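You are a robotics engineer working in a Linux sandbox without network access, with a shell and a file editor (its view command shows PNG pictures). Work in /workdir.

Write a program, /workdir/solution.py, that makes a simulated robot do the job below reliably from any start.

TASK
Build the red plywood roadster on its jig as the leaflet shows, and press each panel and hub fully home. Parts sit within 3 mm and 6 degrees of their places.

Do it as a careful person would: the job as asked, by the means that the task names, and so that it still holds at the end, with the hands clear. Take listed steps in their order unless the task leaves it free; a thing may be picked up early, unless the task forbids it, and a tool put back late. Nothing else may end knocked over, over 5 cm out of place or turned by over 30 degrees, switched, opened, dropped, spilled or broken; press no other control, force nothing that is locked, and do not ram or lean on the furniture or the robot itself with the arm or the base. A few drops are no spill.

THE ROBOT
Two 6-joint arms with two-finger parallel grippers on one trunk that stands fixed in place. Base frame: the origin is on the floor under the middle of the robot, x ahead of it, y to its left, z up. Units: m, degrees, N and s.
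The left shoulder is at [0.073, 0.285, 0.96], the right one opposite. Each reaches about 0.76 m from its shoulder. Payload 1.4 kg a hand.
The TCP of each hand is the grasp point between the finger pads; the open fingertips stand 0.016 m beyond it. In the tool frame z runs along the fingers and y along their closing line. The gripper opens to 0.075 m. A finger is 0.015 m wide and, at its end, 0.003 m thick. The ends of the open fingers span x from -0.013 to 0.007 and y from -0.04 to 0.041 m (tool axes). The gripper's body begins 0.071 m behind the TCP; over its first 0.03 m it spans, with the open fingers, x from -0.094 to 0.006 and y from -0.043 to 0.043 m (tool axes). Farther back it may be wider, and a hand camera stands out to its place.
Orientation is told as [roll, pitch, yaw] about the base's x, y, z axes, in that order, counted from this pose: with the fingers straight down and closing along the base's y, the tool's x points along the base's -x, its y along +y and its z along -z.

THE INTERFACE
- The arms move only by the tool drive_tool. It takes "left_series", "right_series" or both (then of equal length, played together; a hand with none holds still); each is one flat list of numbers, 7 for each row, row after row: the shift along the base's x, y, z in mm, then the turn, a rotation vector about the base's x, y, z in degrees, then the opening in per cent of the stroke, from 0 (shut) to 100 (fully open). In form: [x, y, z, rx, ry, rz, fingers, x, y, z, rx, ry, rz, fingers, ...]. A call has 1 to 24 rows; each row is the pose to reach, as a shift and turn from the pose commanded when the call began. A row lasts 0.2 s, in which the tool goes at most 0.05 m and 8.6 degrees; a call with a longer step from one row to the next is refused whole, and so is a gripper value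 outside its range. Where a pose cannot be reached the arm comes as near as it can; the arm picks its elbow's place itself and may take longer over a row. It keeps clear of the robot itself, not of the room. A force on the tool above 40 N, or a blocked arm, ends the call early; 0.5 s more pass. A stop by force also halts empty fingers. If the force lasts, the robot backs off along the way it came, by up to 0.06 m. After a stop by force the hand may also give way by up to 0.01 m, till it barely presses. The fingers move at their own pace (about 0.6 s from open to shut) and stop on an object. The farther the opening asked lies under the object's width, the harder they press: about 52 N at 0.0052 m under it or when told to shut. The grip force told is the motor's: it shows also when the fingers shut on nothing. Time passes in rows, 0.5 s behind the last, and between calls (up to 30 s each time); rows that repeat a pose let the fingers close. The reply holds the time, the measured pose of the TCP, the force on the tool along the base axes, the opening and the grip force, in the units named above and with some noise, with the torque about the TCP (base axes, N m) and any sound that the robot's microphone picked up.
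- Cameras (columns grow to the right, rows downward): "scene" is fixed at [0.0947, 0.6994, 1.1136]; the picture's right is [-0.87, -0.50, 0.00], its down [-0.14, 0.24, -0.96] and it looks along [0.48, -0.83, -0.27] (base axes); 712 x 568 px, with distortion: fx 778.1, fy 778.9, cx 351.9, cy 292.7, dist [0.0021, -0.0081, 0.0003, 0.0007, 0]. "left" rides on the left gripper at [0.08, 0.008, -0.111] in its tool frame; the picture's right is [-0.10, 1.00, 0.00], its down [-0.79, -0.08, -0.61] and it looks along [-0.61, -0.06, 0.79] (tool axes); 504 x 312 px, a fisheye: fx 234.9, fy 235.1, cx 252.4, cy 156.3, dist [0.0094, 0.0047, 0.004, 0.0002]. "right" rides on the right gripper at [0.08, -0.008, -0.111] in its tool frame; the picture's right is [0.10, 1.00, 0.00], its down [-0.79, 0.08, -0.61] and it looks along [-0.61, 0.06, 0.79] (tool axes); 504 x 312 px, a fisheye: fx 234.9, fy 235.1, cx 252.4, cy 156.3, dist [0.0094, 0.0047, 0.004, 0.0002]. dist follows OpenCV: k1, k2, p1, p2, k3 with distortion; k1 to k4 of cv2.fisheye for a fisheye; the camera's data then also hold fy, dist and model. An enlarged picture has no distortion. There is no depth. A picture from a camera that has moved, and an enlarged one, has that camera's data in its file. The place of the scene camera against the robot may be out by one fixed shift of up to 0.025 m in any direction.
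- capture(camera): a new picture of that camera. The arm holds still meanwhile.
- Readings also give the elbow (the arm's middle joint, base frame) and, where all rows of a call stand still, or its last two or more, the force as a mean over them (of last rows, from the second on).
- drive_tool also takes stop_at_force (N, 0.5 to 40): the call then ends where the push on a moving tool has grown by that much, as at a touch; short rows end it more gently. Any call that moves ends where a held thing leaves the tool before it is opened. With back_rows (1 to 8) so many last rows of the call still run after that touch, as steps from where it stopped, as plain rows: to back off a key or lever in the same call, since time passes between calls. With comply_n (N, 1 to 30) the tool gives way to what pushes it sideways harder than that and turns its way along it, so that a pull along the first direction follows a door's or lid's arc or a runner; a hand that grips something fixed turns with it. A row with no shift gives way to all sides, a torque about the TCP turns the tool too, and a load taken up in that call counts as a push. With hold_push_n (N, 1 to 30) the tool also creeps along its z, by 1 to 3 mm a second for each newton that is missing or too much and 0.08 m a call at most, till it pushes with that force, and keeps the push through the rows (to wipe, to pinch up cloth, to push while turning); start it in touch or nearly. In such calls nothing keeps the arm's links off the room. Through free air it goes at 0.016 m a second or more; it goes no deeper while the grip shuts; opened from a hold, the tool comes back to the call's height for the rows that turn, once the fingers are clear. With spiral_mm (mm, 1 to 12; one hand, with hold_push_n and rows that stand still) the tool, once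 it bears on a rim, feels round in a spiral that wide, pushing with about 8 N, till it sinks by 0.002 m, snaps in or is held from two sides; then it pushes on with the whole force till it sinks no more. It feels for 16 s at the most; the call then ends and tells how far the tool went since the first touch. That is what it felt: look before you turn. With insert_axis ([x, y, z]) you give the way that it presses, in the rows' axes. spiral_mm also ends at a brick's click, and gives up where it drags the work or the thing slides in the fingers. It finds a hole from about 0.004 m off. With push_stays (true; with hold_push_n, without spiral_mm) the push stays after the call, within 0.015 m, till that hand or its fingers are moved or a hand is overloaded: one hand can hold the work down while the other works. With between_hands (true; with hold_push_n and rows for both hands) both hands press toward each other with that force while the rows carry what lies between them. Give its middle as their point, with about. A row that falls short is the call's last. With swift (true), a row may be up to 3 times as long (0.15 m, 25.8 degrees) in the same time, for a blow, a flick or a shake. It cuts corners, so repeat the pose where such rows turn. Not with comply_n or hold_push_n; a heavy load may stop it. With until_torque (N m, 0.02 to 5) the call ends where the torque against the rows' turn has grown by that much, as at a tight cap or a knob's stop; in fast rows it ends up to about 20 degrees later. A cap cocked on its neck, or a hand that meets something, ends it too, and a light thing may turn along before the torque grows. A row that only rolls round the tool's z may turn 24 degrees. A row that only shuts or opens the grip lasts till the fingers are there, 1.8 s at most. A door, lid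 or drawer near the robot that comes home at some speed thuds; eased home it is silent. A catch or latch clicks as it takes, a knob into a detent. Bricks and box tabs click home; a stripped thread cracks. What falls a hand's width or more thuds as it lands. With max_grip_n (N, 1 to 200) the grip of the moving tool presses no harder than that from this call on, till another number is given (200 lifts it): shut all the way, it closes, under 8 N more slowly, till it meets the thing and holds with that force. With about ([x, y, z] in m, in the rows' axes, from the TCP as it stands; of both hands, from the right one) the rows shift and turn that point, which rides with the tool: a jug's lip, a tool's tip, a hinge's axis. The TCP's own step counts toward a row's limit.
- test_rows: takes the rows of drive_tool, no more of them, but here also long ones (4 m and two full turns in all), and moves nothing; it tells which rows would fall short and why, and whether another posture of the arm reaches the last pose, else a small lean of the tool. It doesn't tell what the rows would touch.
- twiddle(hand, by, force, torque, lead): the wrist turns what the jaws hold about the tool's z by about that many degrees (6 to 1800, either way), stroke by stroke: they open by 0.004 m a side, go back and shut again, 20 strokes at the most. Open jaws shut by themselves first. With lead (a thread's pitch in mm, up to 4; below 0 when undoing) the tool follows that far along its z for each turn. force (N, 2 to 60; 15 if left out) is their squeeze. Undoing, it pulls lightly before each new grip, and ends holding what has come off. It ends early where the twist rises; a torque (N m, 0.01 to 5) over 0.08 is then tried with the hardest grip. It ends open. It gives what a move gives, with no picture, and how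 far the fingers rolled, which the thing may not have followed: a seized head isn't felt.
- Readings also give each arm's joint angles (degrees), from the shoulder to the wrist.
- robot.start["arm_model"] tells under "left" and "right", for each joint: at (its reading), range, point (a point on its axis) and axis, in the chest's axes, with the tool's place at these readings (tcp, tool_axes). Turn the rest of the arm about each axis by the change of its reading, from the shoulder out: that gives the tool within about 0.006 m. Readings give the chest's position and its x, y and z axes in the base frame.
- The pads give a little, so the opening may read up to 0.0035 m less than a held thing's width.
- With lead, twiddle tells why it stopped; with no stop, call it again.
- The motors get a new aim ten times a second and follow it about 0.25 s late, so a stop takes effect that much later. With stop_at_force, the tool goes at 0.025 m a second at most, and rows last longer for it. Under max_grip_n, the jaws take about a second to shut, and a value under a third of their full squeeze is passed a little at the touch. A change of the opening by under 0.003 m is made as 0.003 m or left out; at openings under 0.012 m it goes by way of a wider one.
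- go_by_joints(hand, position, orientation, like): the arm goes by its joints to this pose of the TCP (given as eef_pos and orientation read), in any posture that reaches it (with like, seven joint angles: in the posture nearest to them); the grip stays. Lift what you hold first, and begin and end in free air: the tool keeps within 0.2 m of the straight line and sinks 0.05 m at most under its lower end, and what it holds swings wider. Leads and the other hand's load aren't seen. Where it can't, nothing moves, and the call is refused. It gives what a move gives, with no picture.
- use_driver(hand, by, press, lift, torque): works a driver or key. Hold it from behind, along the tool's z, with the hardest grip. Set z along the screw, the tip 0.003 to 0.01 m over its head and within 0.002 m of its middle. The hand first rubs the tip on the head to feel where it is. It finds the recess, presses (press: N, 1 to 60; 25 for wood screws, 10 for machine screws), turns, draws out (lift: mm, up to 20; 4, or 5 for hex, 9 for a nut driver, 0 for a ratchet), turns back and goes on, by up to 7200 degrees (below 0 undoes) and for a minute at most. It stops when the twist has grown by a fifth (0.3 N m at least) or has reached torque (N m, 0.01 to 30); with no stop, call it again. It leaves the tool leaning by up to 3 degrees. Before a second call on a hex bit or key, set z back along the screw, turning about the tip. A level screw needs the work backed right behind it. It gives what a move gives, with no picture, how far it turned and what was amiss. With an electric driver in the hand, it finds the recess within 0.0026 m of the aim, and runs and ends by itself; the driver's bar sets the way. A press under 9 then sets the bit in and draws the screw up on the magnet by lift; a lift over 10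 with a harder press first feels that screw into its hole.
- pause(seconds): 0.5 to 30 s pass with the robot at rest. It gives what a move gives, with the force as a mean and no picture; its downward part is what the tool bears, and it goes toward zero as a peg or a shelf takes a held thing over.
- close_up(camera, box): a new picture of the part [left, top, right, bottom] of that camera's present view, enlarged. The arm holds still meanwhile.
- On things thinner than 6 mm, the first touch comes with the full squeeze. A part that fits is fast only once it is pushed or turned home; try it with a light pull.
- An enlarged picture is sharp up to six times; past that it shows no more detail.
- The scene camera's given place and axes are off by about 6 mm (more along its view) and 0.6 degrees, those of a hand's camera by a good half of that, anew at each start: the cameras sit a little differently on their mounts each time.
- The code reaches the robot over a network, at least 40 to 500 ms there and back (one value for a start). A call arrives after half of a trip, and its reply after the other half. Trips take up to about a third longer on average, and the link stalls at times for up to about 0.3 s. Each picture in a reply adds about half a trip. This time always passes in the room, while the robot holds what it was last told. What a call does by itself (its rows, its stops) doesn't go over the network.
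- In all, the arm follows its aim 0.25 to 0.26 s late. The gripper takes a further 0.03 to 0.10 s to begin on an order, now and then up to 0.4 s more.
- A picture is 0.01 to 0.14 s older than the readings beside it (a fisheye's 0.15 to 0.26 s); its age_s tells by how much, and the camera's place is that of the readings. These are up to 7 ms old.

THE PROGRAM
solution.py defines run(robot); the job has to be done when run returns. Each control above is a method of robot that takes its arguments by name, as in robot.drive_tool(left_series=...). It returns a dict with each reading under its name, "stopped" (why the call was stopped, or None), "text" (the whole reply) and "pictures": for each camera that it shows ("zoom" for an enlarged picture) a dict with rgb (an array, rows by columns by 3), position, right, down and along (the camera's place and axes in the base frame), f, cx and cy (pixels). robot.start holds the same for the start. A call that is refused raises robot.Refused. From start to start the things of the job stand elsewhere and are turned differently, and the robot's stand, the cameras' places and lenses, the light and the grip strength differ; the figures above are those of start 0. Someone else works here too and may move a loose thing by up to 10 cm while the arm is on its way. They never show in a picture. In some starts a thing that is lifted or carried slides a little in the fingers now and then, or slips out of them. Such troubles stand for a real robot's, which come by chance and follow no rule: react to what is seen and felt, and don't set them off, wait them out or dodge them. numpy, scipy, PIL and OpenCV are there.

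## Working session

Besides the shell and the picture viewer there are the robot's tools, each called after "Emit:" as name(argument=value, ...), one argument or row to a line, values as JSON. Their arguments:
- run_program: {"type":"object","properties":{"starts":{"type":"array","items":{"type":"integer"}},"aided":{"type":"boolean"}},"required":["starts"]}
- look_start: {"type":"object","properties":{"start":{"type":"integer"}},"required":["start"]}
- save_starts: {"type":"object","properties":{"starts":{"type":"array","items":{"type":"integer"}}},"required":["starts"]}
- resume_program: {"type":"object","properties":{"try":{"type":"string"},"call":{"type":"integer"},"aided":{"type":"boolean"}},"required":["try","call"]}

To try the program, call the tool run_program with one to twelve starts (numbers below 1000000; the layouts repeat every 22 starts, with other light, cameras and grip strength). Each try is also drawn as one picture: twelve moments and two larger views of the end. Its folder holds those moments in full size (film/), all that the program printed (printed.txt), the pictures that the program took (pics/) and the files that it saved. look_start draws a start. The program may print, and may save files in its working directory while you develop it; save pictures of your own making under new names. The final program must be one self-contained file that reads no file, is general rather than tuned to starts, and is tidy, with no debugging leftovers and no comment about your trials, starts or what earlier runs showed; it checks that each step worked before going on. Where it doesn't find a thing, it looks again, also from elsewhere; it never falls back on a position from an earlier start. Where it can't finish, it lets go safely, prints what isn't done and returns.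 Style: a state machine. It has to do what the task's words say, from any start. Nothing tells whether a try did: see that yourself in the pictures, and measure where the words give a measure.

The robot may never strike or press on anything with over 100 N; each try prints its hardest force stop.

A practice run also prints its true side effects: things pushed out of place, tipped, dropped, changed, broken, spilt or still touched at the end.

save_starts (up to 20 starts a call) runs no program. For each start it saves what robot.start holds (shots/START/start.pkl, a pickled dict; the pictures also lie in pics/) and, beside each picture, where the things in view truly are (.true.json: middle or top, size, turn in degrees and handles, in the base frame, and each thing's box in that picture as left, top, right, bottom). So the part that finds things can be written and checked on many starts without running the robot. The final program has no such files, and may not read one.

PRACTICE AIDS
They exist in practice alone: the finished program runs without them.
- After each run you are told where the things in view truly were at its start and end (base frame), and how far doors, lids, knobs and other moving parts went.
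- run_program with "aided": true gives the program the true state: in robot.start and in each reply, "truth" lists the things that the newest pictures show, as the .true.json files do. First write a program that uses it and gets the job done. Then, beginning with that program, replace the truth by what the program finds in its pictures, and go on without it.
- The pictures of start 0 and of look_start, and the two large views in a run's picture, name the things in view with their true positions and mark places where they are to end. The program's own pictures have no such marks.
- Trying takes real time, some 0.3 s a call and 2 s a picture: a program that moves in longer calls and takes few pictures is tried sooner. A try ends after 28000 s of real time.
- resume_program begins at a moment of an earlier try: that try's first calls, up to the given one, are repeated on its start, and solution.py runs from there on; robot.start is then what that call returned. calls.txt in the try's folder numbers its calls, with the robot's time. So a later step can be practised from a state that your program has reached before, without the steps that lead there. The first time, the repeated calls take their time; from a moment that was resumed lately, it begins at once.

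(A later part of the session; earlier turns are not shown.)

```bash
cd /workdir; cat src/70_planner.py src/80_cell.py
```

```text
# ----------------------------------------------------------------------------------------------------------- planner

FINGERTIP = 16.0


class Place:
    """Where a part belongs on the car. It goes in along way, and at each gate, so many mm from home, has to find a
    slot by moving along an axis. It may be let go at loose mm. The last push leans toward the middle of the jig."""

    def __init__(self, name, kind, position, way, gates, loose, flips=(), spins=1):
        self.name, self.kind, self.way, self.gates, self.entry, self.loose = name, kind, way, gates, gates[0][0], loose
        self.level = way @ Z == 0
        self.push = unit(way - 0.25 * Z if self.level else way - 0.12 * np.sign(position[1]) * Y)
        self.poses = [shift(*position) @ turn(180 * flip) @ turn(360 * k / spins * Y)
                      for flip in (0 * Z, *flips) for k in range(spins)]


def leaflet():
    """The places in the order of the leaflet's steps; within a step, the tail's come first."""
    corners = [(f"{end} {hand}", x, side) for end, x in zip(("rear", "front"), AXLES[::-1])
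               for hand, side in SIDES.items()]
    crossing = [(36, Y), (14, X), (5, X)]
    return ([Place(f"{hand} side", "side", (0, side * TRACK, 0), -Z, [(20, Y), (11, X)], 2)
             for hand, side in SIDES.items()]
            + [Place("rear wall", "wall", (REAR_WALL_X, 0, 0), -Z, crossing, 2, [Z]),
               Place("front wall", "wall", (FRONT_WALL_X, 0, 0), -Z, crossing, 2, [Z]),
               Place("tailboard", "tailboard", (TAILBOARD_X, 0, 0), -Z, crossing, 2),
               Place("radiator", "radiator", (RADIATOR_X, 0, 0), -Z, crossing, 2),
               Place("rear deck", "rear deck", (76, 0, 47), -Z, [(8, X)], 1),
               Place("engine cover", "engine cover", (-69.5, 0, 47), -Z, [(8, X)], 1),
               Place("windscreen", "windscreen", (WINDSCREEN_X, 0, 0), -Z, [(40, Y), (18, X), (5, X)], 2)]
            + [Place(f"{name} wheel", "wheel", (x, side * 47.2, AXLE_HEIGHT), -side * Y, [(15.3, X)], 2, [Z], 36)
               for name, x, side in corners]
            + [Place(f"{name} hub", "hub", (x, side * 54, AXLE_HEIGHT), -side * Y, [(8.5, X)], 5.6, [Z], 2)
               for name, x, side in corners])


class Grasp:
    """A pose of the tool in a part's frame, with the part's width there and the opening to come at it with.
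    Where the part turns as the fingers shut, the tool comes at it in another pose. Not all are fit to put it in."""

    def __init__(self, pose, width, play, cost, approach=None, fit=True):
        self.fit = fit
        self.pose, self.width, self.opening, self.cost = pose, width, min(width + 2 * play, STROKE), cost
        self.approach = pose if approach is None else approach


def grasps(spot, axis, width, depth, play, cost=0.0, about=-Z, angles=range(-70, 71, 5)):
    """The grasps that close along an axis on a spot, with the fingertips by a depth beyond it."""
    for angle, sign in itertools.product(angles, (1, -1)):
        along = apply(turn(angle * axis), about)
        pose = frame(np.cross(sign * axis, along), sign * axis, spot) @ shift(-1, 0, depth - FINGERTIP)
        yield Grasp(pose, width, play, cost)


def rim_grasps(radius, depth, slants):
    for angle in range(0, 360, 30):
        out = apply(turn(angle * Y), Z)
        for slant in slants:
            yield from grasps(radius * out, Y, 6, depth, 6, abs(slant) / 60, -out, [slant])


def panel_grasps(tab):
    return [*grasps((0, 0, 48.5), Y, 2 * tab, 3, 6), *grasps((0, 0, 43), X, 6, 5, 6, 1.0, angles=range(-60, 61, 15))]


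def side_grasps():
    found = [grasp for x, z in ((-85, 26), (-54, 26), (-25, 26), (0, 24), (61, 26), (88, 26))
             for grasp in grasps((x, 0, z), Y, 6, 6, 6, abs(x) / 40, angles=range(-60, 61, 10))]
    for first, second in itertools.pairwise(STATIONS):
        middle = (first + second) / 2
        found += grasps((middle, 0, 30), X, second - first - 6.4, 5, 1.6, 1.5 + abs(middle) / 40)
    return found


def cover_grasps(middle, end):
    square = [grasp for about in (-Z, Z) for grasp in grasps((middle, 0, 0), Y, 56, 4, 6, 1.5, about)]
    askew = [Grasp(grasp.pose, 56, 10, 3.5 + abs(skew) / 8, turn(skew * Z) @ grasp.pose)
             for grasp in square[:len(square) // 2] for skew in (-32, -24, -16, -8, 8, 16, 24, 32)]
    return [*square, *askew, *grasps((end, 0, 0), Z, 6, 5, 6, 2.0, -np.sign(end) * X, range(-60, 61, 20))]


def tip_grasps(spot, axis, width, play, toward):
    """The grasps that close along an axis, with the foremost corners of the fingertips as far toward as a spot."""
    corners = np.array([(5.5, 0, FINGERTIP), (7, 0, FINGERTIP - 1.5), (-4, 0, FINGERTIP), (-7, 0, FINGERTIP - 1.5)])
    for lean, sign in itertools.product(range(-70, 71, 10), (1, -1)):
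        pose = frame(np.cross(sign * axis, apply(turn(lean * axis), toward)), sign * axis, spot)
        yield Grasp(pose @ shift(-corners[np.argmax(apply(pose, corners) @ toward)]), width, play, 0, fit=False)


def flat_grasps(normal, spans, skews=(0,)):
    """The grasps on the edges of a part that lies on either face. Each span is a spot, an axis and a width."""
    for (spot, axis, width), sign, skew in itertools.product(spans, (1, -1), skews):
        swing = twist(np.r_[0, 0, 0, skew * normal], np.array(spot))
        for grasp in tip_grasps(spot + 1.6 * sign * normal, axis, width, 0, sign * normal):
            yield Grasp(grasp.pose, width, 5 + abs(skew) / 3, abs(skew) / 5, swing @ grasp.pose, False)


def edge_grasps(slab):
    """Grasps across the thickness all round a part, to pass it on by."""
    hull = wound(cv2.convexHull(slab.rings[0].astype(np.float32))[:, 0], 1)
    for start, run in zip(hull, np.roll(hull, -1, axis=0) - hull):
        inward, count = unit(run[::-1] * (-1, 1)), int(norm(run) / 25 + 0.55)
        for spot in start + 6 * inward + (np.arange(count)[:, None] + 0.5) / max(count, 1) * run:
            if slab.colour_at(spot + np.array(circle(0, 0, 3.5, 6))).all():
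                spot, about = apply(slab.pose, (*spot, 0)), slab.pose[:3, :2] @ inward
                for grasp in grasps(spot, slab.pose[:3, 2], 6, 4, 6, about=about, angles=(-30, 0, 30)):
                    yield Grasp(grasp.pose, 6, 6, 0.5 + norm(spot - (0, 0, 20)) / 50, fit=False)


def diameters(width):
    return [((0, 0, 0), apply(turn(angle * Y), X), width) for angle in range(0, 180, 15)]


GRASPS = {
    "side": side_grasps(),
    "wall": panel_grasps(15),
    "radiator": panel_grasps(10),
    "tailboard": panel_grasps(6),
    "windscreen": [*grasps((0, 0, 73), Y, 67.5, 3, 6), *grasps((0, 0, 80), X, 6, 4, 6, 0.5, angles=range(-60, 61, 15))],
    "engine cover": cover_grasps(2, -38) + list(grasps((-22, 0, 0), Y, 54.5, 3.5, 6)),
    "rear deck": cover_grasps(-1, 33) + list(grasps((12, 0, 0), Y, 56, 3.5, 6)),
    "wheel": list(rim_grasps(21, 5, range(-55, 56, 5))),
    "hub": list(rim_grasps(9.5, 3.5, range(-60, 61, 5))),
}
PASSING = {kind: list(edge_grasps(SHAPES[kind].slabs[0])) or choices[::9] for kind, choices in GRASPS.items()}
HUB_PRESSING = [grasp for spot, axis, width in diameters(26) for way in (Y, -Y)
                for grasp in tip_grasps(1.2 * way, axis, width, 5, way)]
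SKEWS = (-30, -15, 0, 15, 30)
STRAY_GRASPS = {
    "side": list(flat_grasps(Y, [((x, 0, 18), Z, 36) for x in (-88, -52, 58, 85)] + [((15, 0, 14), Z, 28)], SKEWS)),
    **{kind: list(flat_grasps(X, [((0, 0, 23.5), Z, 57), ((0, 0, 48.5), Y, 2 * tab)], SKEWS))
       for kind, tab in (("wall", 15), ("radiator", 10), ("tailboard", 6))},
    "windscreen": list(flat_grasps(X, [((0, 0, 23.5), Z, 57), ((0, 0, 80), Z, 8), ((0, 0, 73), Y, 67.5)], SKEWS)),
    **{kind: list(flat_grasps(Z, [((0, 0, 0), Y, 56)], SKEWS)) for kind in ("engine cover", "rear deck")},
    "wheel": list(flat_grasps(Y, diameters(56))),
    "hub": list(flat_grasps(Y, diameters(26))),
}


def square_to(axes, offset):
    """What is left of an offset across some axes."""
    return offset - axes * (axes @ offset)[..., None]


def posture_cost(joints, tools):
    """How awkward postures are: near a limit, with the wrist folded or with the fingers far from upright."""
    margin = slack(joints)
    tilt = np.degrees(np.arccos(np.clip(-tools[..., 2, 2], -1, 1)))
    cost = 25 / np.maximum(margin + 2, 1) + ((joints[..., 4] - 90) / 45) ** 2 + (tilt / 50) ** 2
    return np.where(margin > 1, cost, np.inf)


class Hold:
    """An arm's grasp on a part at a pose."""

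    def __init__(self, arm, grasp, pose, cost):
        self.arm, self.grasp, self.pose, self.cost = arm, grasp, pose, cost


class Site:
    """Where a part is to be held: at any of some poses, with room for the hand at some offsets from there.
    The fingers come open to take it, or else hold it and are to let go with some play. They may have to push there."""

    def __init__(self, poses, offsets, obstacles, play=None, push=None):
        self.poses, self.offsets, self.obstacles, self.play = np.array(poses), offsets, obstacles, play
        self.push, self.gaps = push, {}

    def tool(self, grasp):
        return grasp.approach if self.play is None else grasp.pose

    def stations(self, tools):
        """The tool at each offset. Open fingers come square to their closing line."""
        for offset in self.offsets:
            station = tools.copy()
            station[..., :3, 3] += square_to(tools[..., :3, 1], offset) if self.play is None else offset
            yield station

    def costs(self, arm, choices):
        tools = self.poses @ np.array([self.tool(grasp) for grasp in choices])[:, None]
        costs = np.max([posture_cost(backward(arm.side, station), tools) for station in self.stations(tools)], 0)
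        return costs if self.push is None else costs + norm(np.cross(tools[..., :3, 2], self.push)) ** 2

    def crowding(self, arm, grasp, pose):
        tool = pose @ self.tool(grasp)
        key = arm.name, np.round(tool + 0.0123, 1).tobytes()
        if key not in self.gaps:
            gap, opening = 6.0, grasp.opening if self.play is None else grasp.width + 2 * self.play
            for station in self.stations(tool):
                gap = clearance(arm.ghost.at(station, opening), self.obstacles, gap)
            self.gaps[key] = gap
        return 4 / (self.gaps[key] + 0.7) if self.gaps[key] > 0.3 else np.inf

    def holds(self, arm, choices, count, source=None):
        """The best holds here; given a source with one pose, only with grasps that also serve there."""
        costs = self.costs(arm, choices) + [[grasp.cost] for grasp in choices]
        costs = costs + source.costs(arm, choices) if source else costs
        found, tried, taken = [], len(self.gaps), set()
        for index in np.argsort(costs, axis=None)[:np.isfinite(costs).sum()]:
            row, column = divmod(index, len(self.poses))
            if len(self.gaps) > tried + 300 or len(found) >= count and costs[row, column] > found[count - 1].cost - 0.6:
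                break
            grasp, pose = choices[row], self.poses[column]
            if row in taken:
                continue
            cost = costs[row, column] + (source.crowding(arm, grasp, source.poses[0]) if source else 0)
            cost += self.crowding(arm, grasp, pose) if np.isfinite(cost) else 0
            if np.isfinite(cost):
                taken.add(row)
                found = sorted(found + [Hold(arm, grasp, pose, cost)], key=lambda hold: hold.cost)
        return found[:count]


def meeting_poses():
    turns = Rotation.random(3000, random_state=0).as_matrix()
    spots = np.array(list(itertools.product((390, 440, 490), (-60, 0, 60), (910, 950))), float)
    poses = np.tile(np.eye(4), (len(turns), 1, 1))
    poses[:, :3, :3], poses[:, :3, 3] = turns, spots[np.arange(len(poses)) % len(spots)]
    return poses


MEETING_POSES, HANDOVER_COST, BACK_OFF = meeting_poses(), 3.0, 50.0


def meeting(part, given, taken, obstacles):
    """The best hold in the air for one arm to take a part from the other, if the two grasps leave each other room."""
    pair, gap = (given, taken), 20.0
    for backs in ((0, 0), (0, 20), (20, 0), (0, BACK_OFF), (BACK_OFF, 0)):
        gap = clearance(*[hold.arm.ghost.at(hold.grasp.pose @ shift(0, 0, -back), hold.grasp.opening)
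                          for hold, back in zip(pair, backs)], gap)
    if gap < 4:
        return None
    poses = MEETING_POSES @ shift(-(given.grasp.pose[:3, 3] + taken.grasp.pose[:3, 3]) / 2)
    costs = 40 / gap + sum(Site(poses, [0 * Z], []).costs(hold.arm, [hold.grasp])[0] for hold in pair)
    for index in np.argsort(costs)[:min(12, np.isfinite(costs).sum())]:
        bones, bodies, free = [], [Body(part.name, part.shape, poses[index])], True
        for hold in pair:
            tool = poses[index] @ hold.grasp.pose
            free &= slack(backward(hold.arm.side, tool @ shift(0, 0, -BACK_OFF))) > 5
            joints = links(hold.arm.side, backward(hold.arm.side, tool))[2:5, :3, 3]
            bones.append(np.vstack([np.linspace(a, b, 8) for a, b in itertools.pairwise(joints)]))
            bodies += hold.arm.ghost.at(tool, hold.grasp.opening)
        if free and norm(bones[0][:, None] - bones[1]).min() > 130 and clearance(bodies, obstacles, 30) >= 30:
            return Hold(taken.arm, taken.grasp, poses[index], costs[index] + HANDOVER_COST)
    return None


def route_cost(route):
    return sum(hold.cost for hold in route) if route and all(route) else np.inf


def handovers(part, routes, holds, obstacles, limit=40):
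    """Routes that go on from some others to holds of the other arm, over a meeting in the air."""

    def promise(option):
        route, hold = option
        first, second = (apply(end.grasp.pose, (-30, 0, -60)) for end in (route[-1], hold))
        return route_cost(route) + hold.cost + (min(norm(first - second) - 170, 30) / 30) ** 2

    longer = []
    for arm in holds:
        options = itertools.product([route for route in routes if route[-1].arm is not arm], holds[arm])
        longer += [[*route, meeting(part, route[-1], hold, obstacles), hold]
                   for route, hold in sorted(options, key=promise)[:limit]]
    return sorted(filter(all, longer), key=route_cost)


def best_route(rig, part, source, target, held=None):
    """The holds by which a part gets from its source, or from a present hold, to its target."""
    choices, passing, routes = GRASPS[part.name], PASSING[part.name], []
    for arm in [held.arm] * held.grasp.fit if held else rig.arms:
        for end in target.holds(arm, [held.grasp] if held else choices, 1, source):
            routes.append([held or Hold(arm, end.grasp, part.pose, 0), end])
    if min(map(route_cost, routes), default=np.inf) > 12:
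        takings = choices + passing + STRAY_GRASPS[part.name] * (part.carrier.name == "table")
        ends = {arm: target.holds(arm, choices, 60) for arm in rig.arms}
        begun = [[held]] if held else [[hold] for arm in rig.arms for hold in source.holds(arm, takings, 8)]
        for count in (1, 2, 3):
            routes += handovers(part, begun, ends, target.obstacles)[:1]
            if count == 3 or min(map(route_cost, routes), default=np.inf) < 10 + 10 * count:
                break
            middles = {arm: [Hold(arm, grasp, None, grasp.cost) for grasp in passing] for arm in rig.arms}
            begun = handovers(part, begun, middles, target.obstacles, 60)
    best = min(routes, key=route_cost, default=None)
    return best and best[:1] + [hold for hold in best[1:] if hold.pose is not None]
# -------------------------------------------------------------------------------------------------------------- cell

REST = np.array([0, -10, 72, 68, 90, 0.0])
OUTLOOKS = [(390, 340, 1000, 0), (420, 340, 1010, 22), (400, 200, 990, 20), (430, 430, 970, 12), (480, 260, 960, 35)]
GOOD_FIT, ROOM = 0.45, 30.0


def note(*words):
    pass


def widened(points, margin):
    return np.vstack([points + sign * margin * axis for sign in (-1, 1) for axis in (X, Y, Z)])


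def verdict(fits):
    """The mean quality of some matches, each counted by its support."""
    weights = np.array([min(fit.support, 300) for fit in fits])
    return weights @ [fit.quality for fit in fits] / (weights.sum() + 2)


class Cell:
    """The robot in its workplace: free travel, and looking at things."""

    def __init__(self, robot):
        self.world = World()
        self.rig = Rig(robot, self.world)
        self.found, self.contents, self.calibrated = {}, dict(POCKETS), []
        self.random = np.random.default_rng(0)

    def obstacles(self, *exempt):
        """Everything but the arms, what they hold, and some more bodies."""
        riding = [body for arm in self.rig.arms for body in arm.solids]
        return [body for body in self.world.scene if body not in riding and body not in exempt]

    def travel(self, arm, goal):
        """Takes an arm through free air to some joints, by a bow that keeps it clear, and slowly where it is narrow."""
        if slack(goal) < -3:
            raise Trouble(f"the {arm.name} arm cannot reach that far")
        obstacles = self.obstacles() + self.rig.other(arm).solids
        shares = (1 - np.cos(np.linspace(0, np.pi, int(np.abs(goal - arm.joints).max() / 2.2) + 9)))[:, None] / 2
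        homeward = REST - (arm.joints + goal) / 2
        bows = [-lift * np.eye(6)[1] for lift in (0, 4, 8, 14, 22)] + [share * homeward for share in (0.4, 0.7, 1)]
        bows += [np.nan_to_num(arm.joints_for(arm.tool_at(end) @ shift(0, 0, -back)) - end)
                 for end in (goal, arm.joints) for back in (40, 90)]

        def gap(joints):
            return clearance(arm.phantom(joints, arm.width), obstacles, ROOM)

        first, last, best = gap(arm.joints), gap(goal), (np.inf,)
        for number in range(80):
            bow = bows[number] if number < len(bows) else best[1] + self.random.normal(0, (8, 8, 12, 15, 15, 20))
            ahead = np.clip((shares - 0.12) / 0.76, 0, 1) if bow.any() else shares
            path = arm.joints + ahead * (goal - arm.joints) + bow * np.minimum(1, 4 * np.minimum(shares, 1 - shares))
            lengths = norm(np.diff([arm.tool_at(joints)[:3, 3] for joints in path], axis=0))
            run = np.r_[0, np.cumsum(lengths)]
            wanted = np.minimum(first + 0.3 * run, last + 0.3 * (run[-1] - run)).clip(0, ROOM) - 3
            lack, gaps = 100.0 * (slack(path).min() < min(slack(goal), slack(arm.joints), 1) - 1), []
            for joints, want in zip(path, wanted):
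                if lack < best[0]:
                    gaps.append(gap(joints))
                    lack = max(lack, (want - gaps[-1]) * (1 + 3 * (gaps[-1] < 3)))
            if lack < best[0]:
                best = lack, bow, path, lengths, np.maximum(gaps[1:], 0)
            if best[0] <= 0.1 * max(number - len(bows), 0):
                break
        lack, _, path, lengths, gaps = best
        if lack > 15 and min(np.abs(end - REST).max() for end in (arm.joints, goal)) > 4:
            self.rest(arm)
            return self.travel(arm, goal)
        if lack > 25:
            raise Trouble(f"the {arm.name} arm finds no free way")
        note("  travel", arm.name, round(lack, 1), gaps.min().round(1))
        rows = np.r_[0, np.cumsum(np.maximum(lengths / (8 + 1.2 * gaps), np.abs(np.diff(path, axis=0)).max(1) / 5))]
        moments = np.linspace(0, rows[-1], int(rows[-1]) + 3)[1:]
        arm.glide(np.transpose([np.interp(moments, rows, joint) for joint in path.T]))

    def rest(self, arm):
        if np.abs(arm.joints - REST).max() > 4:
            self.travel(arm, REST)

    def recognise(self, views, anchor, bodies=None, least=GOOD_FIT):
        """Matches a body to views, and takes the result over if it is good."""
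        fit = self.world.match(views, anchor, bodies)
        fit.quality -= 0.012 * np.clip(fit.surprise - 10, 0, 20)
        fit.good = fit.quality >= least and fit.support >= 12
        if fit.good:
            self.world.accept(fit)
        return fit

    def group(self, body):
        return [body] + [member for member in self.world.carried(body) if member.shape is not None]

    def follow(self, views, body):
        """Matches a body with what it carries to some views; where they speak against it, once more on the guess that
        it has moved. Tells whether it was seen."""
        before = self.world.state()
        fits = [self.recognise([view], body, self.group(body)) for view in views]
        if verdict(fits) < 0.42 and max(fit.support for fit in fits) >= 25:
            after = self.world.state()
            self.world.restore(before)
            if body.carrier is None:
                self.world.blur(body, (8, 8, 0), (0, 0, 5))
            elif body.carrier.name == "tool":
                self.world.shake(body, body.carrier.pose @ shift(PINCH), (3, 0.1, 3), (1.5, 9, 1.5))
            else:
                self.world.blur(body, 2, 3)
            order = np.argsort([-fit.support for fit in fits])
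            anew = [self.recognise([views[k]], body, self.group(body), 0.55) for k in order]
            if verdict(anew) > max(0.55, verdict(fits) + 0.15):
                return True
            self.world.restore(after)
        return verdict(fits) > 0.3 and any(fit.good for fit in fits)

    def calibrate(self, arm):
        """Finds how the camera sits on its mount, from the fingers that it sees."""
        for opening, depth in ((STROKE, -30), (34, -12)):
            arm.grip(opening)
            corners = [(7, side * (opening / 2 + 8), z) for side in (-1, 1) for z in (FINGERTIP + 3, depth)]
            self.recognise([arm.view(apply(arm.tool.pose, corners))], arm.jaws, arm.hand.fingers, 0.35)
        self.calibrated.append(arm)

    def suppose(self, kind, pose):
        body = self.world.add(Body(kind, SHAPES[kind], pose), (12, 12, 0.5), (0.1, 0.1, 4))
        for name, local in self.contents[kind]:
            self.world.add(Body(name, SHAPES[name], local, body), *(STANDING if "rack" in kind else LYING))
        return body

    def mislay(self, holder):
        """Forgets where a rack or stand is, but not what is in it."""
        self.contents[holder.name] = [(part.name, part.usual) for part in self.world.carried(holder)]
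        self.world.remove(self.found.pop(holder.name))

    def compare(self, view, kind, pose):
        """The better match to a view of a thing at a pose or turned half round, and the pose that this gives."""
        trials = []
        for half_turn in (0, 180):
            body = self.suppose(kind, pose @ turn(half_turn * Z))
            fit = self.world.match([view], body, self.group(body))
            trials.append((fit, view.camera.pose @ fit.seen))
            self.world.remove(body)
        fit, seen = max(trials, key=lambda trial: trial[0].quality * min(trial[0].support, 30))
        return fit, shift(*seen[:2, 3], TABLE_HEIGHT) @ turn(heading(seen[:, 0]) * Z)

    def discover(self, arm, view, kind):
        """Looks for a thing on the table in a wide view, and makes sure of it in an enlarged one."""
        look = LOOKS[kind]
        support = look.support * (len(self.contents[kind]) + 1) / (len(POCKETS[kind]) + 1)
        for spot in places(colour_map(view, self.world.scene, look.height), look.size, look.inside, look.outside, 3):
            fit, pose = self.compare(view, kind, spot)
            if fit.quality > 0.5 and fit.support > 0.7 * support:
                corners = [(u, v, 20) for u, v in np.array(rectangle(-0.6, 0.6, -0.6, 0.6)) * look.size]
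                fit, pose = self.compare(arm.view(apply(pose, corners)), kind, pose)
                note("  discover", kind, round(fit.quality, 2), round(fit.support), pose[:2, 3])
                if fit.quality > look.quality and fit.support > 1.3 * support:
                    fit.anchor = self.found[kind] = self.suppose(kind, pose)
                    self.world.accept(fit)
                    return

    def look_out(self, arm, outlook):
        """Takes a wide view of the table from an outlook, and brings what is known up to date with it."""
        x, y, z, tilt = outlook
        self.travel(arm, arm.joints_for(shift(x, y * arm.side, z) @ turn(-tilt * Y) @ DOWN))
        arm.grip(12)
        view = arm.view()
        for body in self.found.values():
            self.recognise([view], body, self.group(body), 0.55)
        return view

    def missing(self):
        return [kind for kind in LOOKS if kind not in self.found and self.contents[kind]]

    def look_round(self):
        """Finds the jig, the racks and the stands that are missing, from as many outlooks as it takes."""
        for outlook, arm in itertools.product(OUTLOOKS, self.rig.arms[::-1]):
            if self.missing() or arm not in self.calibrated:
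                view = self.look_out(arm, outlook)
                for kind in self.missing():
                    if kind == "jig" or "jig" in self.found:
                        self.discover(arm, view, kind)
                if arm not in self.calibrated:
                    self.calibrate(arm)
        for arm in self.rig.arms:
            self.rest(arm)
        for body in self.found.values():
            points = np.vstack([member.probes for member in self.group(body)])
            self.recognise([self.rig.overseer.view(widened(points, 12))], body, self.group(body), 0.55)

    def confirm(self, part, poses):
        """Tries poses of a part, which lie near each other, against enlarged views, and keeps the best if it fits."""
        points = widened(np.vstack([apply(pose, part.shape.probes) for pose in poses]), 10)
        eyes = sorted(self.rig.arms, key=lambda arm: norm(arm.tool.pose[:3, 3] - points.mean(0))) + [self.rig.overseer]
        views = [eye.view(points) for eye in eyes if eye.lens.shows(eye.lens.project(points.mean(0)), 15)]
        before, trials = self.world.state(), []
        for pose in poses:
            self.world.put(part, self.world.table, pose, 3, 6)
            fits = [self.recognise([view], part) for view in views * 2][len(views):]
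            trials.append((verdict(fits), self.world.state()))
            note("  confirm", trials[-1][0], part.pose[:3, 3], part.pose[2, :3])
            self.world.restore(before)
        worth, state = max(trials, key=lambda trial: trial[0])
        self.world.restore(state if worth > 0.5 else before)
        return worth > 0.5

    def seek(self, part, guesses):
        """Looks for a part that has got lost: where it is guessed to be, and then all over the table."""
        self.world.put(part, self.world.table, shift(0, 0, -1000))
        for outlook in OUTLOOKS:
            views = [self.look_out(arm, outlook) for arm in self.rig.arms] + [self.rig.overseer.view()]
            clues = [Clues(view, self.world.scene) for view in views]
            poses = stray_poses(clues, part.shape, 8)
            groups = []
            for pose in poses:
                middle = apply(pose, part.shape.middle)
                near = [group for group in groups if norm(apply(group[0], part.shape.middle) - middle) < 40]
                near[0].append(pose) if near else groups.append([pose])
            if any(self.confirm(part, group) for group in groups[:2] + [[guess] for guess in guesses]):
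                return True
        return False
```

```bash
cd /workdir; cat dev/wrap.py dev/sim.py dev/sum.sh dev/ed.py dev/fake.py; ls runs | tail -20
```

```text
# ================================================================ development wrapper
import pickle, sys, types, os, time, traceback, json
np.set_printoptions(precision=2, suppress=True, linewidth=200)
_m = types.ModuleType('solmod'); sys.modules['solmod'] = _m
for _k, _v in list(globals().items()):
    if isinstance(_v, type) and _v.__module__ == Body.__module__ and _v.__module__ != 'builtins' or _k in ('Body','Shape'):
        setattr(_m, _k, _v)
_CLS = {k: v for k, v in globals().items() if isinstance(v, type) and getattr(v, '__module__', 0) == Body.__module__ and not k.startswith('_')}
class _Proxy:
    def __init__(s, r, n): s.r, s.n, s.start, s.Refused, s.t = r, n, r.start, r.Refused, 0
    def __getattr__(s, name):
        def f(**k):
            r = getattr(s.r, name)(**k); s.n += 1; s.t = r.get('time', s.t); s.last = r
            extra = [l for l in r['text'].splitlines() if not l.startswith(('time', 'left_', 'right_', 'chest', 'taken')) and 'f, cx and cy' not in l and 'joints allow' not in l and not l.startswith('stops so')]
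            if (extra or r['stopped']) and extra != ['every row is in reach']: log('!!', name, r['stopped'], extra)
            return r
        return f
class _P(pickle.Pickler):
    def persistent_id(s, o):
        if isinstance(o, _Proxy): return ('robot',)
        if isinstance(o, type) and _CLS.get(o.__name__) is o: return ('cls', o.__name__)
        if isinstance(o, np.ndarray) and o.ndim == 3 and o.size > 100000 and not OPT.get('dump'): return ('none',)
        if isinstance(o, Shape):
            for k, v in SHAPES.items():
                if v is o: return ('shape', k)
class _U(pickle.Unpickler):
    def persistent_load(s, p):
        return None if p[0] == 'none' else _R if p[0] == 'robot' else SHAPES[p[1]] if p[0] == 'shape' else _CLS[p[1]]
_LOG = open('log.txt', 'w'); _T0 = time.time(); _DATA = []
def log(*w):
    _LOG.write('[%d %.0fs] ' % (_R.n, time.time() - _T0) + ' '.join(('%.2f' % x) if isinstance(x, float) else str(x) for x in w) + '\n'); _LOG.flush()
def _overlay(view, scene, bodies, im, col):
    o = view.camera.pose[:3, 3]; sc = im.shape[1] / view.size[0]
    pts = np.vstack([apply(b.pose, b.shape.points[::2]) for b in bodies]); px = view.project(pts); k = view.shows(px, 0)
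    pts, px = pts[k], px[k]; k = cast(scene, o, unit(pts - o))[0] > norm(pts - o) - .4
    for u, v in px[k]: cv2.circle(im, (int(((u + .5) * sc - .5) * 16), int(((v + .5) * sc - .5) * 16)), 10, col, -1, cv2.LINE_AA, 4)
_vinit = View.__init__
def _vi(s, picture, camera):
    _vinit(s, picture, camera); s.n = _R.n
View.__init__ = _vi
_rec = Cell.recognise
def _recognise(s, views, anchor, bodies=None, *a, **k):
    before = inverse(views[0].camera.pose) @ anchor.pose; t = time.time()
    if OPT.get('dump'): _P(open('m%04d_%s.pkl' % (_R.n, anchor.name[:5].replace(' ', '')), 'wb')).dump((s.world, views, anchor, bodies))
    fit = _rec(s, views, anchor, bodies, *a, **k)
    d = np.zeros(6); sd = d
    if fit.doubt is not None:
        ab = shift(fit.pivot); d = difference(fit.camera.pose @ fit.seen @ inverse(before) @ inverse(fit.camera.pose) @ ab, ab); sd = np.sqrt(np.diag(fit.doubt))
    log('  see', anchor.name, 'F' if views[0].bend is not None else 'S' if views[0].camera.carrier is None else 'Z', 'q%.2f s%.0f m%.0f' % (fit.quality, fit.support, fit.surprise), '' if fit.good else 'BAD', d.round(1))
    arm = ([a for a in s.rig.arms if a.camera is views[0].camera] + [None])[0]
    if fit.good and arm: _DATA.append((_R.n, arm.name, anchor.name, arm.joints.copy(), arm.linkage.reading.copy(), inverse(arm.linkage.reading) @ arm.tool.pose, fit.seen, arm.camera.local.copy()))
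    for v in views:
        if not hasattr(v, 'im'): v.im = cv2.resize(np.clip(v.rgb[:, :, ::-1], 0, 255).astype('u1'), None, fx=1.6 if v.bend is not None else 1, fy=1.6 if v.bend is not None else 1, interpolation=cv2.INTER_CUBIC)
        _overlay(v, s.world.scene, bodies or [anchor], v.im, (255, 0, 255) if not fit.good else (0, 255, 255) if anchor.carrier is None else (0, 255, 0))
        cv2.imwrite('v%04d.jpg' % v.n, v.im)
    return fit
Cell.recognise = _recognise
_servo = Arm.servo
def _sv(s, goal, tol, body=None, *a, **k):
    n = _R.n; e0 = difference(goal, (body or s.tool).pose); r = _servo(s, goal, tol, body, *a, **k)
    log('  servo', s.name[0], e0.round(1), '->', difference(goal, (body or s.tool).pose).round(1), 'n', _R.n - n); return r
Arm.servo = _sv
_send = Arm.send
def _sd(s, aims, **k):
    q0 = s.joints; _send(s, aims, **k); _DATA.append((_R.n, s.name, 'send', q0, np.array(aims), s.joints, s.force))
Arm.send = _sd
def note(*w): log(*w)
_print = print
def print(*w):
    if w and str(w[0]).startswith('Setback'): log('TROUBLE', *w); isinstance(sys.exc_info()[1], Trouble) or log(traceback.format_exc())
    _print(' '.join(map(str, w))[:110])
def save(s): _P(open('ck%04d.pkl' % _R.n, 'wb')).dump((_R.n, s)); log('STATE', s.state, s.place.name if getattr(s, 'place', None) else '', 't=%.0f' % _R.t)
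_run = run
def run(robot):
    global _R
    _R = _Proxy(robot, 0); job = None
    try:
        if OPT.get('ck'):
            n, job = _U(open(OPT['ck'], 'rb')).load(); _R.n = n
            for a in job.rig.arms: a.lens.camera = a.camera
        else: job = Job(_R)
        step = Job.step
        def st(s):
            save(s)
            if OPT.get('until') and eval(OPT['until']): raise SystemExit
            step(s)
        Job.step = st
        if 'experiment' in globals(): experiment(job)
        else: job.run()
    except SystemExit: pass
    except Exception: log(traceback.format_exc()); print(traceback.format_exc().splitlines()[-1][:200])
    if job: _P(open('ck%04d_end.pkl' % _R.n, 'wb')).dump((_R.n, job))
    pickle.dump(_DATA, open('data.pkl', 'wb')); log('END'); print('calls', _R.n, 'real %.0f' % (time.time() - _T0), 'sim', _R.t)
# kinematic dry run of the whole job (no physics, no vision)
from fake import *
import lib, traceback
G=lib.__dict__
V=int(os.environ.get('V',0))
def rep(*w):
    s=' '.join(map(str,w))
    if V or (w[0]=='  travel' and (w[2]>4 or w[3]<1.5)) or (w[0]=='==' and (w[2]>9 or len(w[3])>2)): print('   ',JOB.place.name if JOB.place else '',JOB.state,'|',s[:110])
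G['note']=rep;Arm.synchronise=lambda s:None
def glide(s,path): setq(s,np.array(path[-1]))
def send(s,aims,**k): setq(s,np.array(aims[-1]))
def grip(s,o,force=200):
    s.opening=o;s.width=o if o>0 else JOB._w-.6;s.hand.spread(s.width)
Arm.glide=glide;Arm.send=send;Arm.grip=grip;Arm.nudge=lambda s,st:setq(s,s.joints+st);Arm.relax=lambda s:None
Arm.bearing=lambda s,poses,force,body=None,tolerance=None:list(s.path(poses,body))
def can(s,a): s.rig.snapped=True;return True
Arm.can_aim=can;Arm.view=Eye.view=lambda s,p=None:None
def rec(s,*a,**k): f=Fit(1,100);f.good=True;return f
Cell.recognise=rec
_take=Job.take
def take(s,hold,*a,**k): s._w=hold.grasp.width;_take(s,hold,*a,**k)
Job.take=take
for n in map(int,sys.argv[1:]):
    JOB=job=fakejob(n);job.state='choose';t=time.time();print('layout',n,job.car.pose[:2,3].round(),flush=True)
    try: job.run()
    except Exception: print(job.place.name,job.state,traceback.format_exc().splitlines()[-3:])
    print('    %.0fs'%(time.time()-t),flush=True)
#!/bin/bash
# compact summary of runs: pushes per part, troubles
for r in "$@"; do echo "## $r"; python3 - $r <<'P'
import sys,re
out='';
for l in open(sys.argv[1]+'/log.txt'):
    if not l.strip(): continue
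    n=l.split()[0][1:];b=l.split('] ',1)[-1].strip()
    if b.startswith('== push '): w=b.split();out+=' %s%s'%(w[2],'*' if w[3]=='True' else '') if w[3]=='True' else '.'
    elif re.match(r"== [a-z ]+ [\d.]+ \[",b) and 'hub' not in b.split()[2:3] and not b.startswith(('== hold','== press')): out+='\n%5s %s %s'%(n,re.match(r"== ([a-z ]+) [\d.]+",b).group(0)[3:],''.join(x[0] for x in re.findall(r"'(\w+)'",b)))
    elif b.startswith('swept'): out+='~'
    elif b.startswith('== again'): out+=' [again '+b.split()[2][0]+']'
    elif b.startswith('== final'): m=re.search(r'(True|False) (True|False) (.*)',b); out+=' =>'+('' if m.group(1)=='True' else 'UNSEEN')+re.sub(r'\s+',' ',m.group(3))
    elif b.startswith('TROUBLE') or 'Error' in b or 'Trouble:' in b: out+='\n      !! %s %s\n'%(n,b[:130])
    elif b.startswith('!!') and 'thud' in b: out+=' THUD@'+n
print(out.strip('\n'))
P
done
def sub(f,a,b,n=1):
    f='/workdir/src/'+[x for x in __import__('os').listdir('/workdir/src') if x.startswith(str(f))][0] if isinstance(f,int) else f
    s=open(f).read(); assert a in s,(f,a); open(f,'w').write(s.replace(a,b,n))
def between(f,a,b,new):
    f='/workdir/src/'+[x for x in __import__('os').listdir('/workdir/src') if x.startswith(str(f))][0] if isinstance(f,int) else f
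    s=open(f).read(); i=s.index(a); j=s.index(b,i+1) if b else len(s); open(f,'w').write(s[:i]+new+s[j:])
from lib import *
LAY=pickle.load(open('/workdir/dev/layouts.pkl','rb'))
class FakeRobot:
    def __init__(s,n): s.start=pickle.load(open(f'/workdir/shots/{n}/start.pkl','rb'))
def fakejob(n,upto=0):
    job=Job(FakeRobot(n));W=job.world;R=dict(LAY[n])
    R['jig']=R['chassis']@shift(0,0,-26);R['cover stand']=R['engine cover']@shift(0,0,-17);R['deck stand']=R['rear deck']@shift(0,0,-17)
    for k in POCKETS: job.found[k]=job.suppose(k,R[k])
    job.car,=W.carried(job.found['jig']);job.stubs=W.add(Body('stubs',None,carrier=job.car))
    for a in job.rig.arms: setq(a,REST)
    for pl in job.places[:upto]: build(job,pl)
    return job
def setq(a,q):
    a.joints=a.aim=q;a.in_step=True;a.linkage.read(q,forward(a.side,q))
    for limb,pose in zip(a.limbs,links(a.side,q)[2:]): limb.local=pose
def build(job,pl,p=None):
    p=p or [p for h in job.found.values() for p in job.world.carried(h) if p.name==pl.kind][0];p.carrier=job.stubs if pl.level else job.car;p.local=pl.poses[0];job.built[pl]=p;return p
def tilt(T): return np.degrees(np.arccos(-T[2,2]))
027_start11
027_start3
027_start4
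027_start5
027_start8
028_start11
028_start3
028_start5
028_start8
029_start8
030_start8
031_start3
032_start3
033_start5
034_start0
034_start12
034_start16
034_start2
034_start3
034_start7
```

```bash
cd /workdir; grep -v "fit \|^  *match\|call " runs/034_start7/log.txt | awk '/== rear left hub/{f=1} f' | cut -c1-200 | head -90
```

```text
[1001 1737s] == rear left hub 7.00 ['left', 'left']
[1001 1737s] STATE pick rear left hub t=1459
[1001 1737s]   travel right 0.00 17.70
[1004 1742s]   travel left 0.00 30.00
[1006 1745s]   see wheel rack F q0.95 s179 m0  [ 0.5  1.   0.2 -0.1  0.1  0.1]
[1006 1745s]   see hub F q0.74 s14 m0  [0.1 0.1 0.  0.  0.4 0.3]
[1007 1746s]   see wheel rack S q0.94 s142 m1  [-0.  -1.2 -0.  -0.  -0.   0.1]
[1007 1746s]   see hub S q0.96 s70 m0  [ 0.   0.  -0.  -0.1 -0.2 -0.2]
[1008 1747s]   see wheel rack Z q0.52 s49 m4  [-0.2  0.2 -0.  -0.   0.2 -0. ]
[1008 1747s]   see hub Z q0.52 s40 m5  [-0.1  0.2 -0.1 -0.1  0.5  0.1]
[1009 1748s]   servo l [-0.3  1.1 -2.2  0.3  0.2  0.2] -> [-0.3  1.1 -2.2  0.3  0.2  0.2] n 0
[1011 1750s]   see wheel rack S q0.95 s125 m1  [-0.  0. -0. -0. -0. -0.]
[1011 1751s]   see hub S q0.96 s68 m1  [ 0.   0.1  0.  -0.1 -0.1 -0.1]
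[1012 1751s]   see wheel rack Z q0.71 s95 m1  [ 0.3 -0.2 -0.3  0.1  0.1  0.1]
[1012 1751s]   see hub Z q0.54 s29 m0  [-0.   0.1  0.  -0.   0.1 -0. ]
[1020 1757s]   servo l [ 1.3 -1.1 -2.3 -0.1 -0.2  0.2] -> [-1.7  1.2 -2.   0.4  0.5 -0.2] n 8
[1021 1759s] == width 5.00 6 [ 1.38 -1.13  2.   -0.31 -0.43  0.13]
[1023 1764s] STATE carry rear left hub t=1504
[1024 1765s]   see hub S q0.95 s78 m3  [ 0.1 -0.1  0.8 -0.9  1.   0.6]
[1025 1765s]   see hub Z q0.91 s27 m1  [ 0.   0.2  0.7 -0.1 -0.1  0. ]
[1025 1765s] held off plan by [-1.51  0.08  1.16 -0.77 -0.74 -0.52]
[1025 1765s] ['left', 'left'] 4.77
[1025 1765s] STATE offer rear left hub t=1504
[1025 1766s]   travel left 0.00 27.10
[1027 1771s]   see chassis F q0.75 s658 m3  [ 1.7  2.   0.1  0.1 -0.1  0.3]
[1027 1771s]   see hub F q0.80 s11 m1 BAD [ 0.2 -0.   0.2 -0.  -0.2 -0. ]
[1028 1772s]   see chassis S q0.84 s1726 m0  [-0.1  0.  -0.   0.  -0.   0. ]
[1028 1772s]   see hub S q0.86 s79 m1  [ 0.1 -0.1 -0.2 -0.1 -1.2 -0.2]
[1029 1773s]   see chassis Z q0.76 s526 m3  [-0.3  0.2  0.1 -0.2 -0.  -0.1]
[1029 1774s]   see hub Z q0.65 s28 m1  [ 0.1  0.   0.1  0.1 -0.  -0.1]
[1031 1778s]   see chassis S q0.83 s1831 m1  [0.  0.1 0.  0.  0.  0. ]
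[1031 1778s]   see hub S q0.00 s0 m0 BAD [0. 0. 0. 0. 0. 0.]
[1032 1779s]   see chassis Z q0.79 s114 m1  [-0.3  0.1 -0.8 -0.1 -0.1 -0. ]
[1032 1779s]   see hub Z q0.97 s32 m1  [ 0.   0.  -0.1  0.2  0.1  0.2]
[1035 1782s]   servo l [-2.  -2.8 -4.  -0.3  0.3 -0.2] -> [ 0.1 -0.6 -0.1  0.1  0.   0.1] n 3
[1036 1784s]   see chassis S q0.83 s1824 m0  [ 0. -0. -0.  0. -0. -0.]
[1036 1784s]   see hub S q0.00 s0 m0 BAD [0. 0. 0. 0. 0. 0.]
[1037 1785s]   see chassis Z q0.74 s114 m1  [ 0.1  0.9  0.5 -0.  -0.  -0. ]
[1037 1785s]   see hub Z q0.95 s35 m1  [ 0.   0.  -0.1  0.2  0.   0.1]
[1037 1785s]   servo l [ 0.5  0.3  0.5 -0.1 -0.1  0. ] -> [ 0.5  0.3  0.5 -0.1 -0.1  0. ] n 0
[1037 1785s] STATE insert rear left hub t=1520
[1039 1787s]   see chassis S q0.83 s1808 m0  [-0.   0.1 -0.  -0.   0.   0. ]
[1039 1788s]   see hub S q0.00 s0 m0 BAD [0. 0. 0. 0. 0. 0.]
[1040 1789s]   see chassis Z q0.73 s99 m11  [-1.1 -2.7  0.1 -0.2 -0.  -0.1]
[1040 1789s]   see hub Z q0.87 s37 m0  [ 0.   0.  -0.   0.1  0.  -0. ]
[1040 1789s]   gate 8.50 [ 0.8  7.1  0.2 -0.8 -0.1 -0.4] [ 2.32 -0.81 -0.46]
[1041 1793s]   swept -1.00 0.50 [-1.2  2.6  0.  -0.9 -0.1 -0.3] [ 2.65  0.13 -0.75]
[1043 1797s]   see chassis S q0.81 s1817 m39  [-0.6 -0.2 -0.4  0.1 -0.1 -0.3]
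[1043 1797s]   see hub S q0.00 s0 m0 BAD [0. 0. 0. 0. 0. 0.]
[1044 1798s]   see chassis Z q0.73 s122 m5  [-1.  -1.8  0.9 -0.2  0.1  0. ]
[1044 1798s]   see hub Z q0.68 s31 m0  [-0.1  0.  -0.2  0.1  0.1  0. ]
[1044 1799s]   gate 8.50 [ 0.1  2.7 -0.3 -2.1  0.2 -0.6] [ 0.27  0.87 -0.46]
[1046 1803s]   see chassis S q0.82 s1812 m0  [-0.  -0.1  0.  -0.   0.  -0.1]
[1046 1803s]   see hub S q0.00 s0 m0 BAD [0. 0. 0. 0. 0. 0.]
[1047 1805s]   see chassis Z q0.73 s137 m2  [-0.4 -0.9 -0.   0.   0.1 -0.2]
[1047 1805s]   see hub Z q0.67 s32 m0  [-0.1  0.  -0.1  0.1  0.1  0. ]
[1047 1805s]   gate end [-0.1  2.7 -0.4 -2.1  0.2 -0.4] [-0.49  3.23 -0.49]
[1047 1805s] STATE let_go rear left hub t=1530
[1051 1817s] STATE check rear left hub t=1540
[1052 1818s]   see chassis F q0.73 s587 m4  [ 1.4  0.9 -0.1  0.1 -0.1 -0.8]
[1052 1818s]   see hub F q0.65 s24 m6  [ -0.3   0.2  -0.6 -11.8  -0.1  -1.2]
[1053 1819s]   see chassis S q0.83 s1839 m5  [ 0.2 -0.   0.1 -0.   0.  -0.5]
[1053 1819s]   see hub S q0.00 s0 m0 BAD [0. 0. 0. 0. 0. 0.]
[1054 1820s]   see chassis Z q0.63 s314 m2  [-0.1  0.2  0.1  0.1 -0.  -0.1]
[1054 1820s]   see hub Z q0.52 s78 m3  [ 0.1  0.2  0.4 -1.1  0.8 -0.4]
[1054 1820s] == final rear left hub True False [ -0.3   4.4  -0.3 -12.9   0.5  -1.4]
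[1054 1820s] STATE regrasp rear left hub t=1540
[1054 1820s] == again left 3.42
[1055 1822s]   travel left 0.00 16.20
[1058 1826s]   see chassis F q0.66 s199 m3  [ 0.2  1.3  0.6 -0.4  0.1 -0.1]
[1058 1826s]   see hub F q0.64 s26 m2  [ 0.5 -0.2 -0.4 -0.1 -0.6  0.1]
[1059 1828s]   see chassis S q0.83 s1808 m0  [-0.  -0.1  0.   0.  -0.  -0. ]
[1059 1828s]   see hub S q0.00 s0 m0 BAD [0. 0. 0. 0. 0. 0.]
[1060 1829s]   see chassis Z q0.60 s85 m4  [-0.1  0.1  0.4 -0.1 -0.1  0.1]
[1060 1829s]   see hub Z q0.57 s84 m2  [-0.   0.1  0.2  0.   0.  -0.1]
[1062 1831s]   servo l [-2.  -0.9 -3.1  0.   0.3 -0.1] -> [-0.2 -0.9 -0.2  0.  -0.1 -0.1] n 1
[1064 1834s]   see chassis S q0.83 s1837 m0  [-0.  -0.1  0.   0.   0.   0. ]
[1064 1834s]   see hub S q0.00 s0 m0 BAD [0. 0. 0. 0. 0. 0.]
[1065 1835s]   see chassis Z q0.57 s218 m3  [-0.5 -1.2  0.1 -0.1 -0.  -0.2]
[1065 1835s]   see hub Z q0.78 s70 m0  [-0.   0.   0.   0.1 -0.   0.1]
[1069 1838s]   servo l [-1.4 -6.1 -3.2 -0.1  0.3 -0. ] -> [ 0.2 -0.9  0.6  0.4 -0.  -0.1] n 4
[1070 1841s] == width 25.00 26 [ 0.13  0.82 -0.48 -0.39 -0.09  0.15]
[1073 1849s]   see chassis S q0.82 s1773 m25  [ 0.1 -0.   0.2 -0.   0.1 -0.7]
[1073 1849s]   see hub S q0.00 s0 m0 BAD [0. 0. 0. 0. 0. 0.]
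[1074 1851s]   see chassis Z q0.80 s76 m9  [-0.8 -2.9  0.6 -0.5 -0.1 -0.3]
[1074 1851s]   see hub Z q0.87 s48 m43  [  0.8  -1.6   0.1 -12.4  -0.7  -0.7]
[1074 1851s] == touched [  0.    4.3  -0.3 -11.8  -1.1   0.4] [ 0.28  1.38 -2.75  1.54  0.38  4.45]
[1074 1851s] STATE press rear left hub t=1574
[1076 1856s] == push 14 False [ -0.4   4.9  -1.8 -11.7  -0.8   0.5] 24.30
[1078 1861s] == push 20 False [ -0.4   4.6  -1.6 -11.7  -0.7   0.6] 24.30
```

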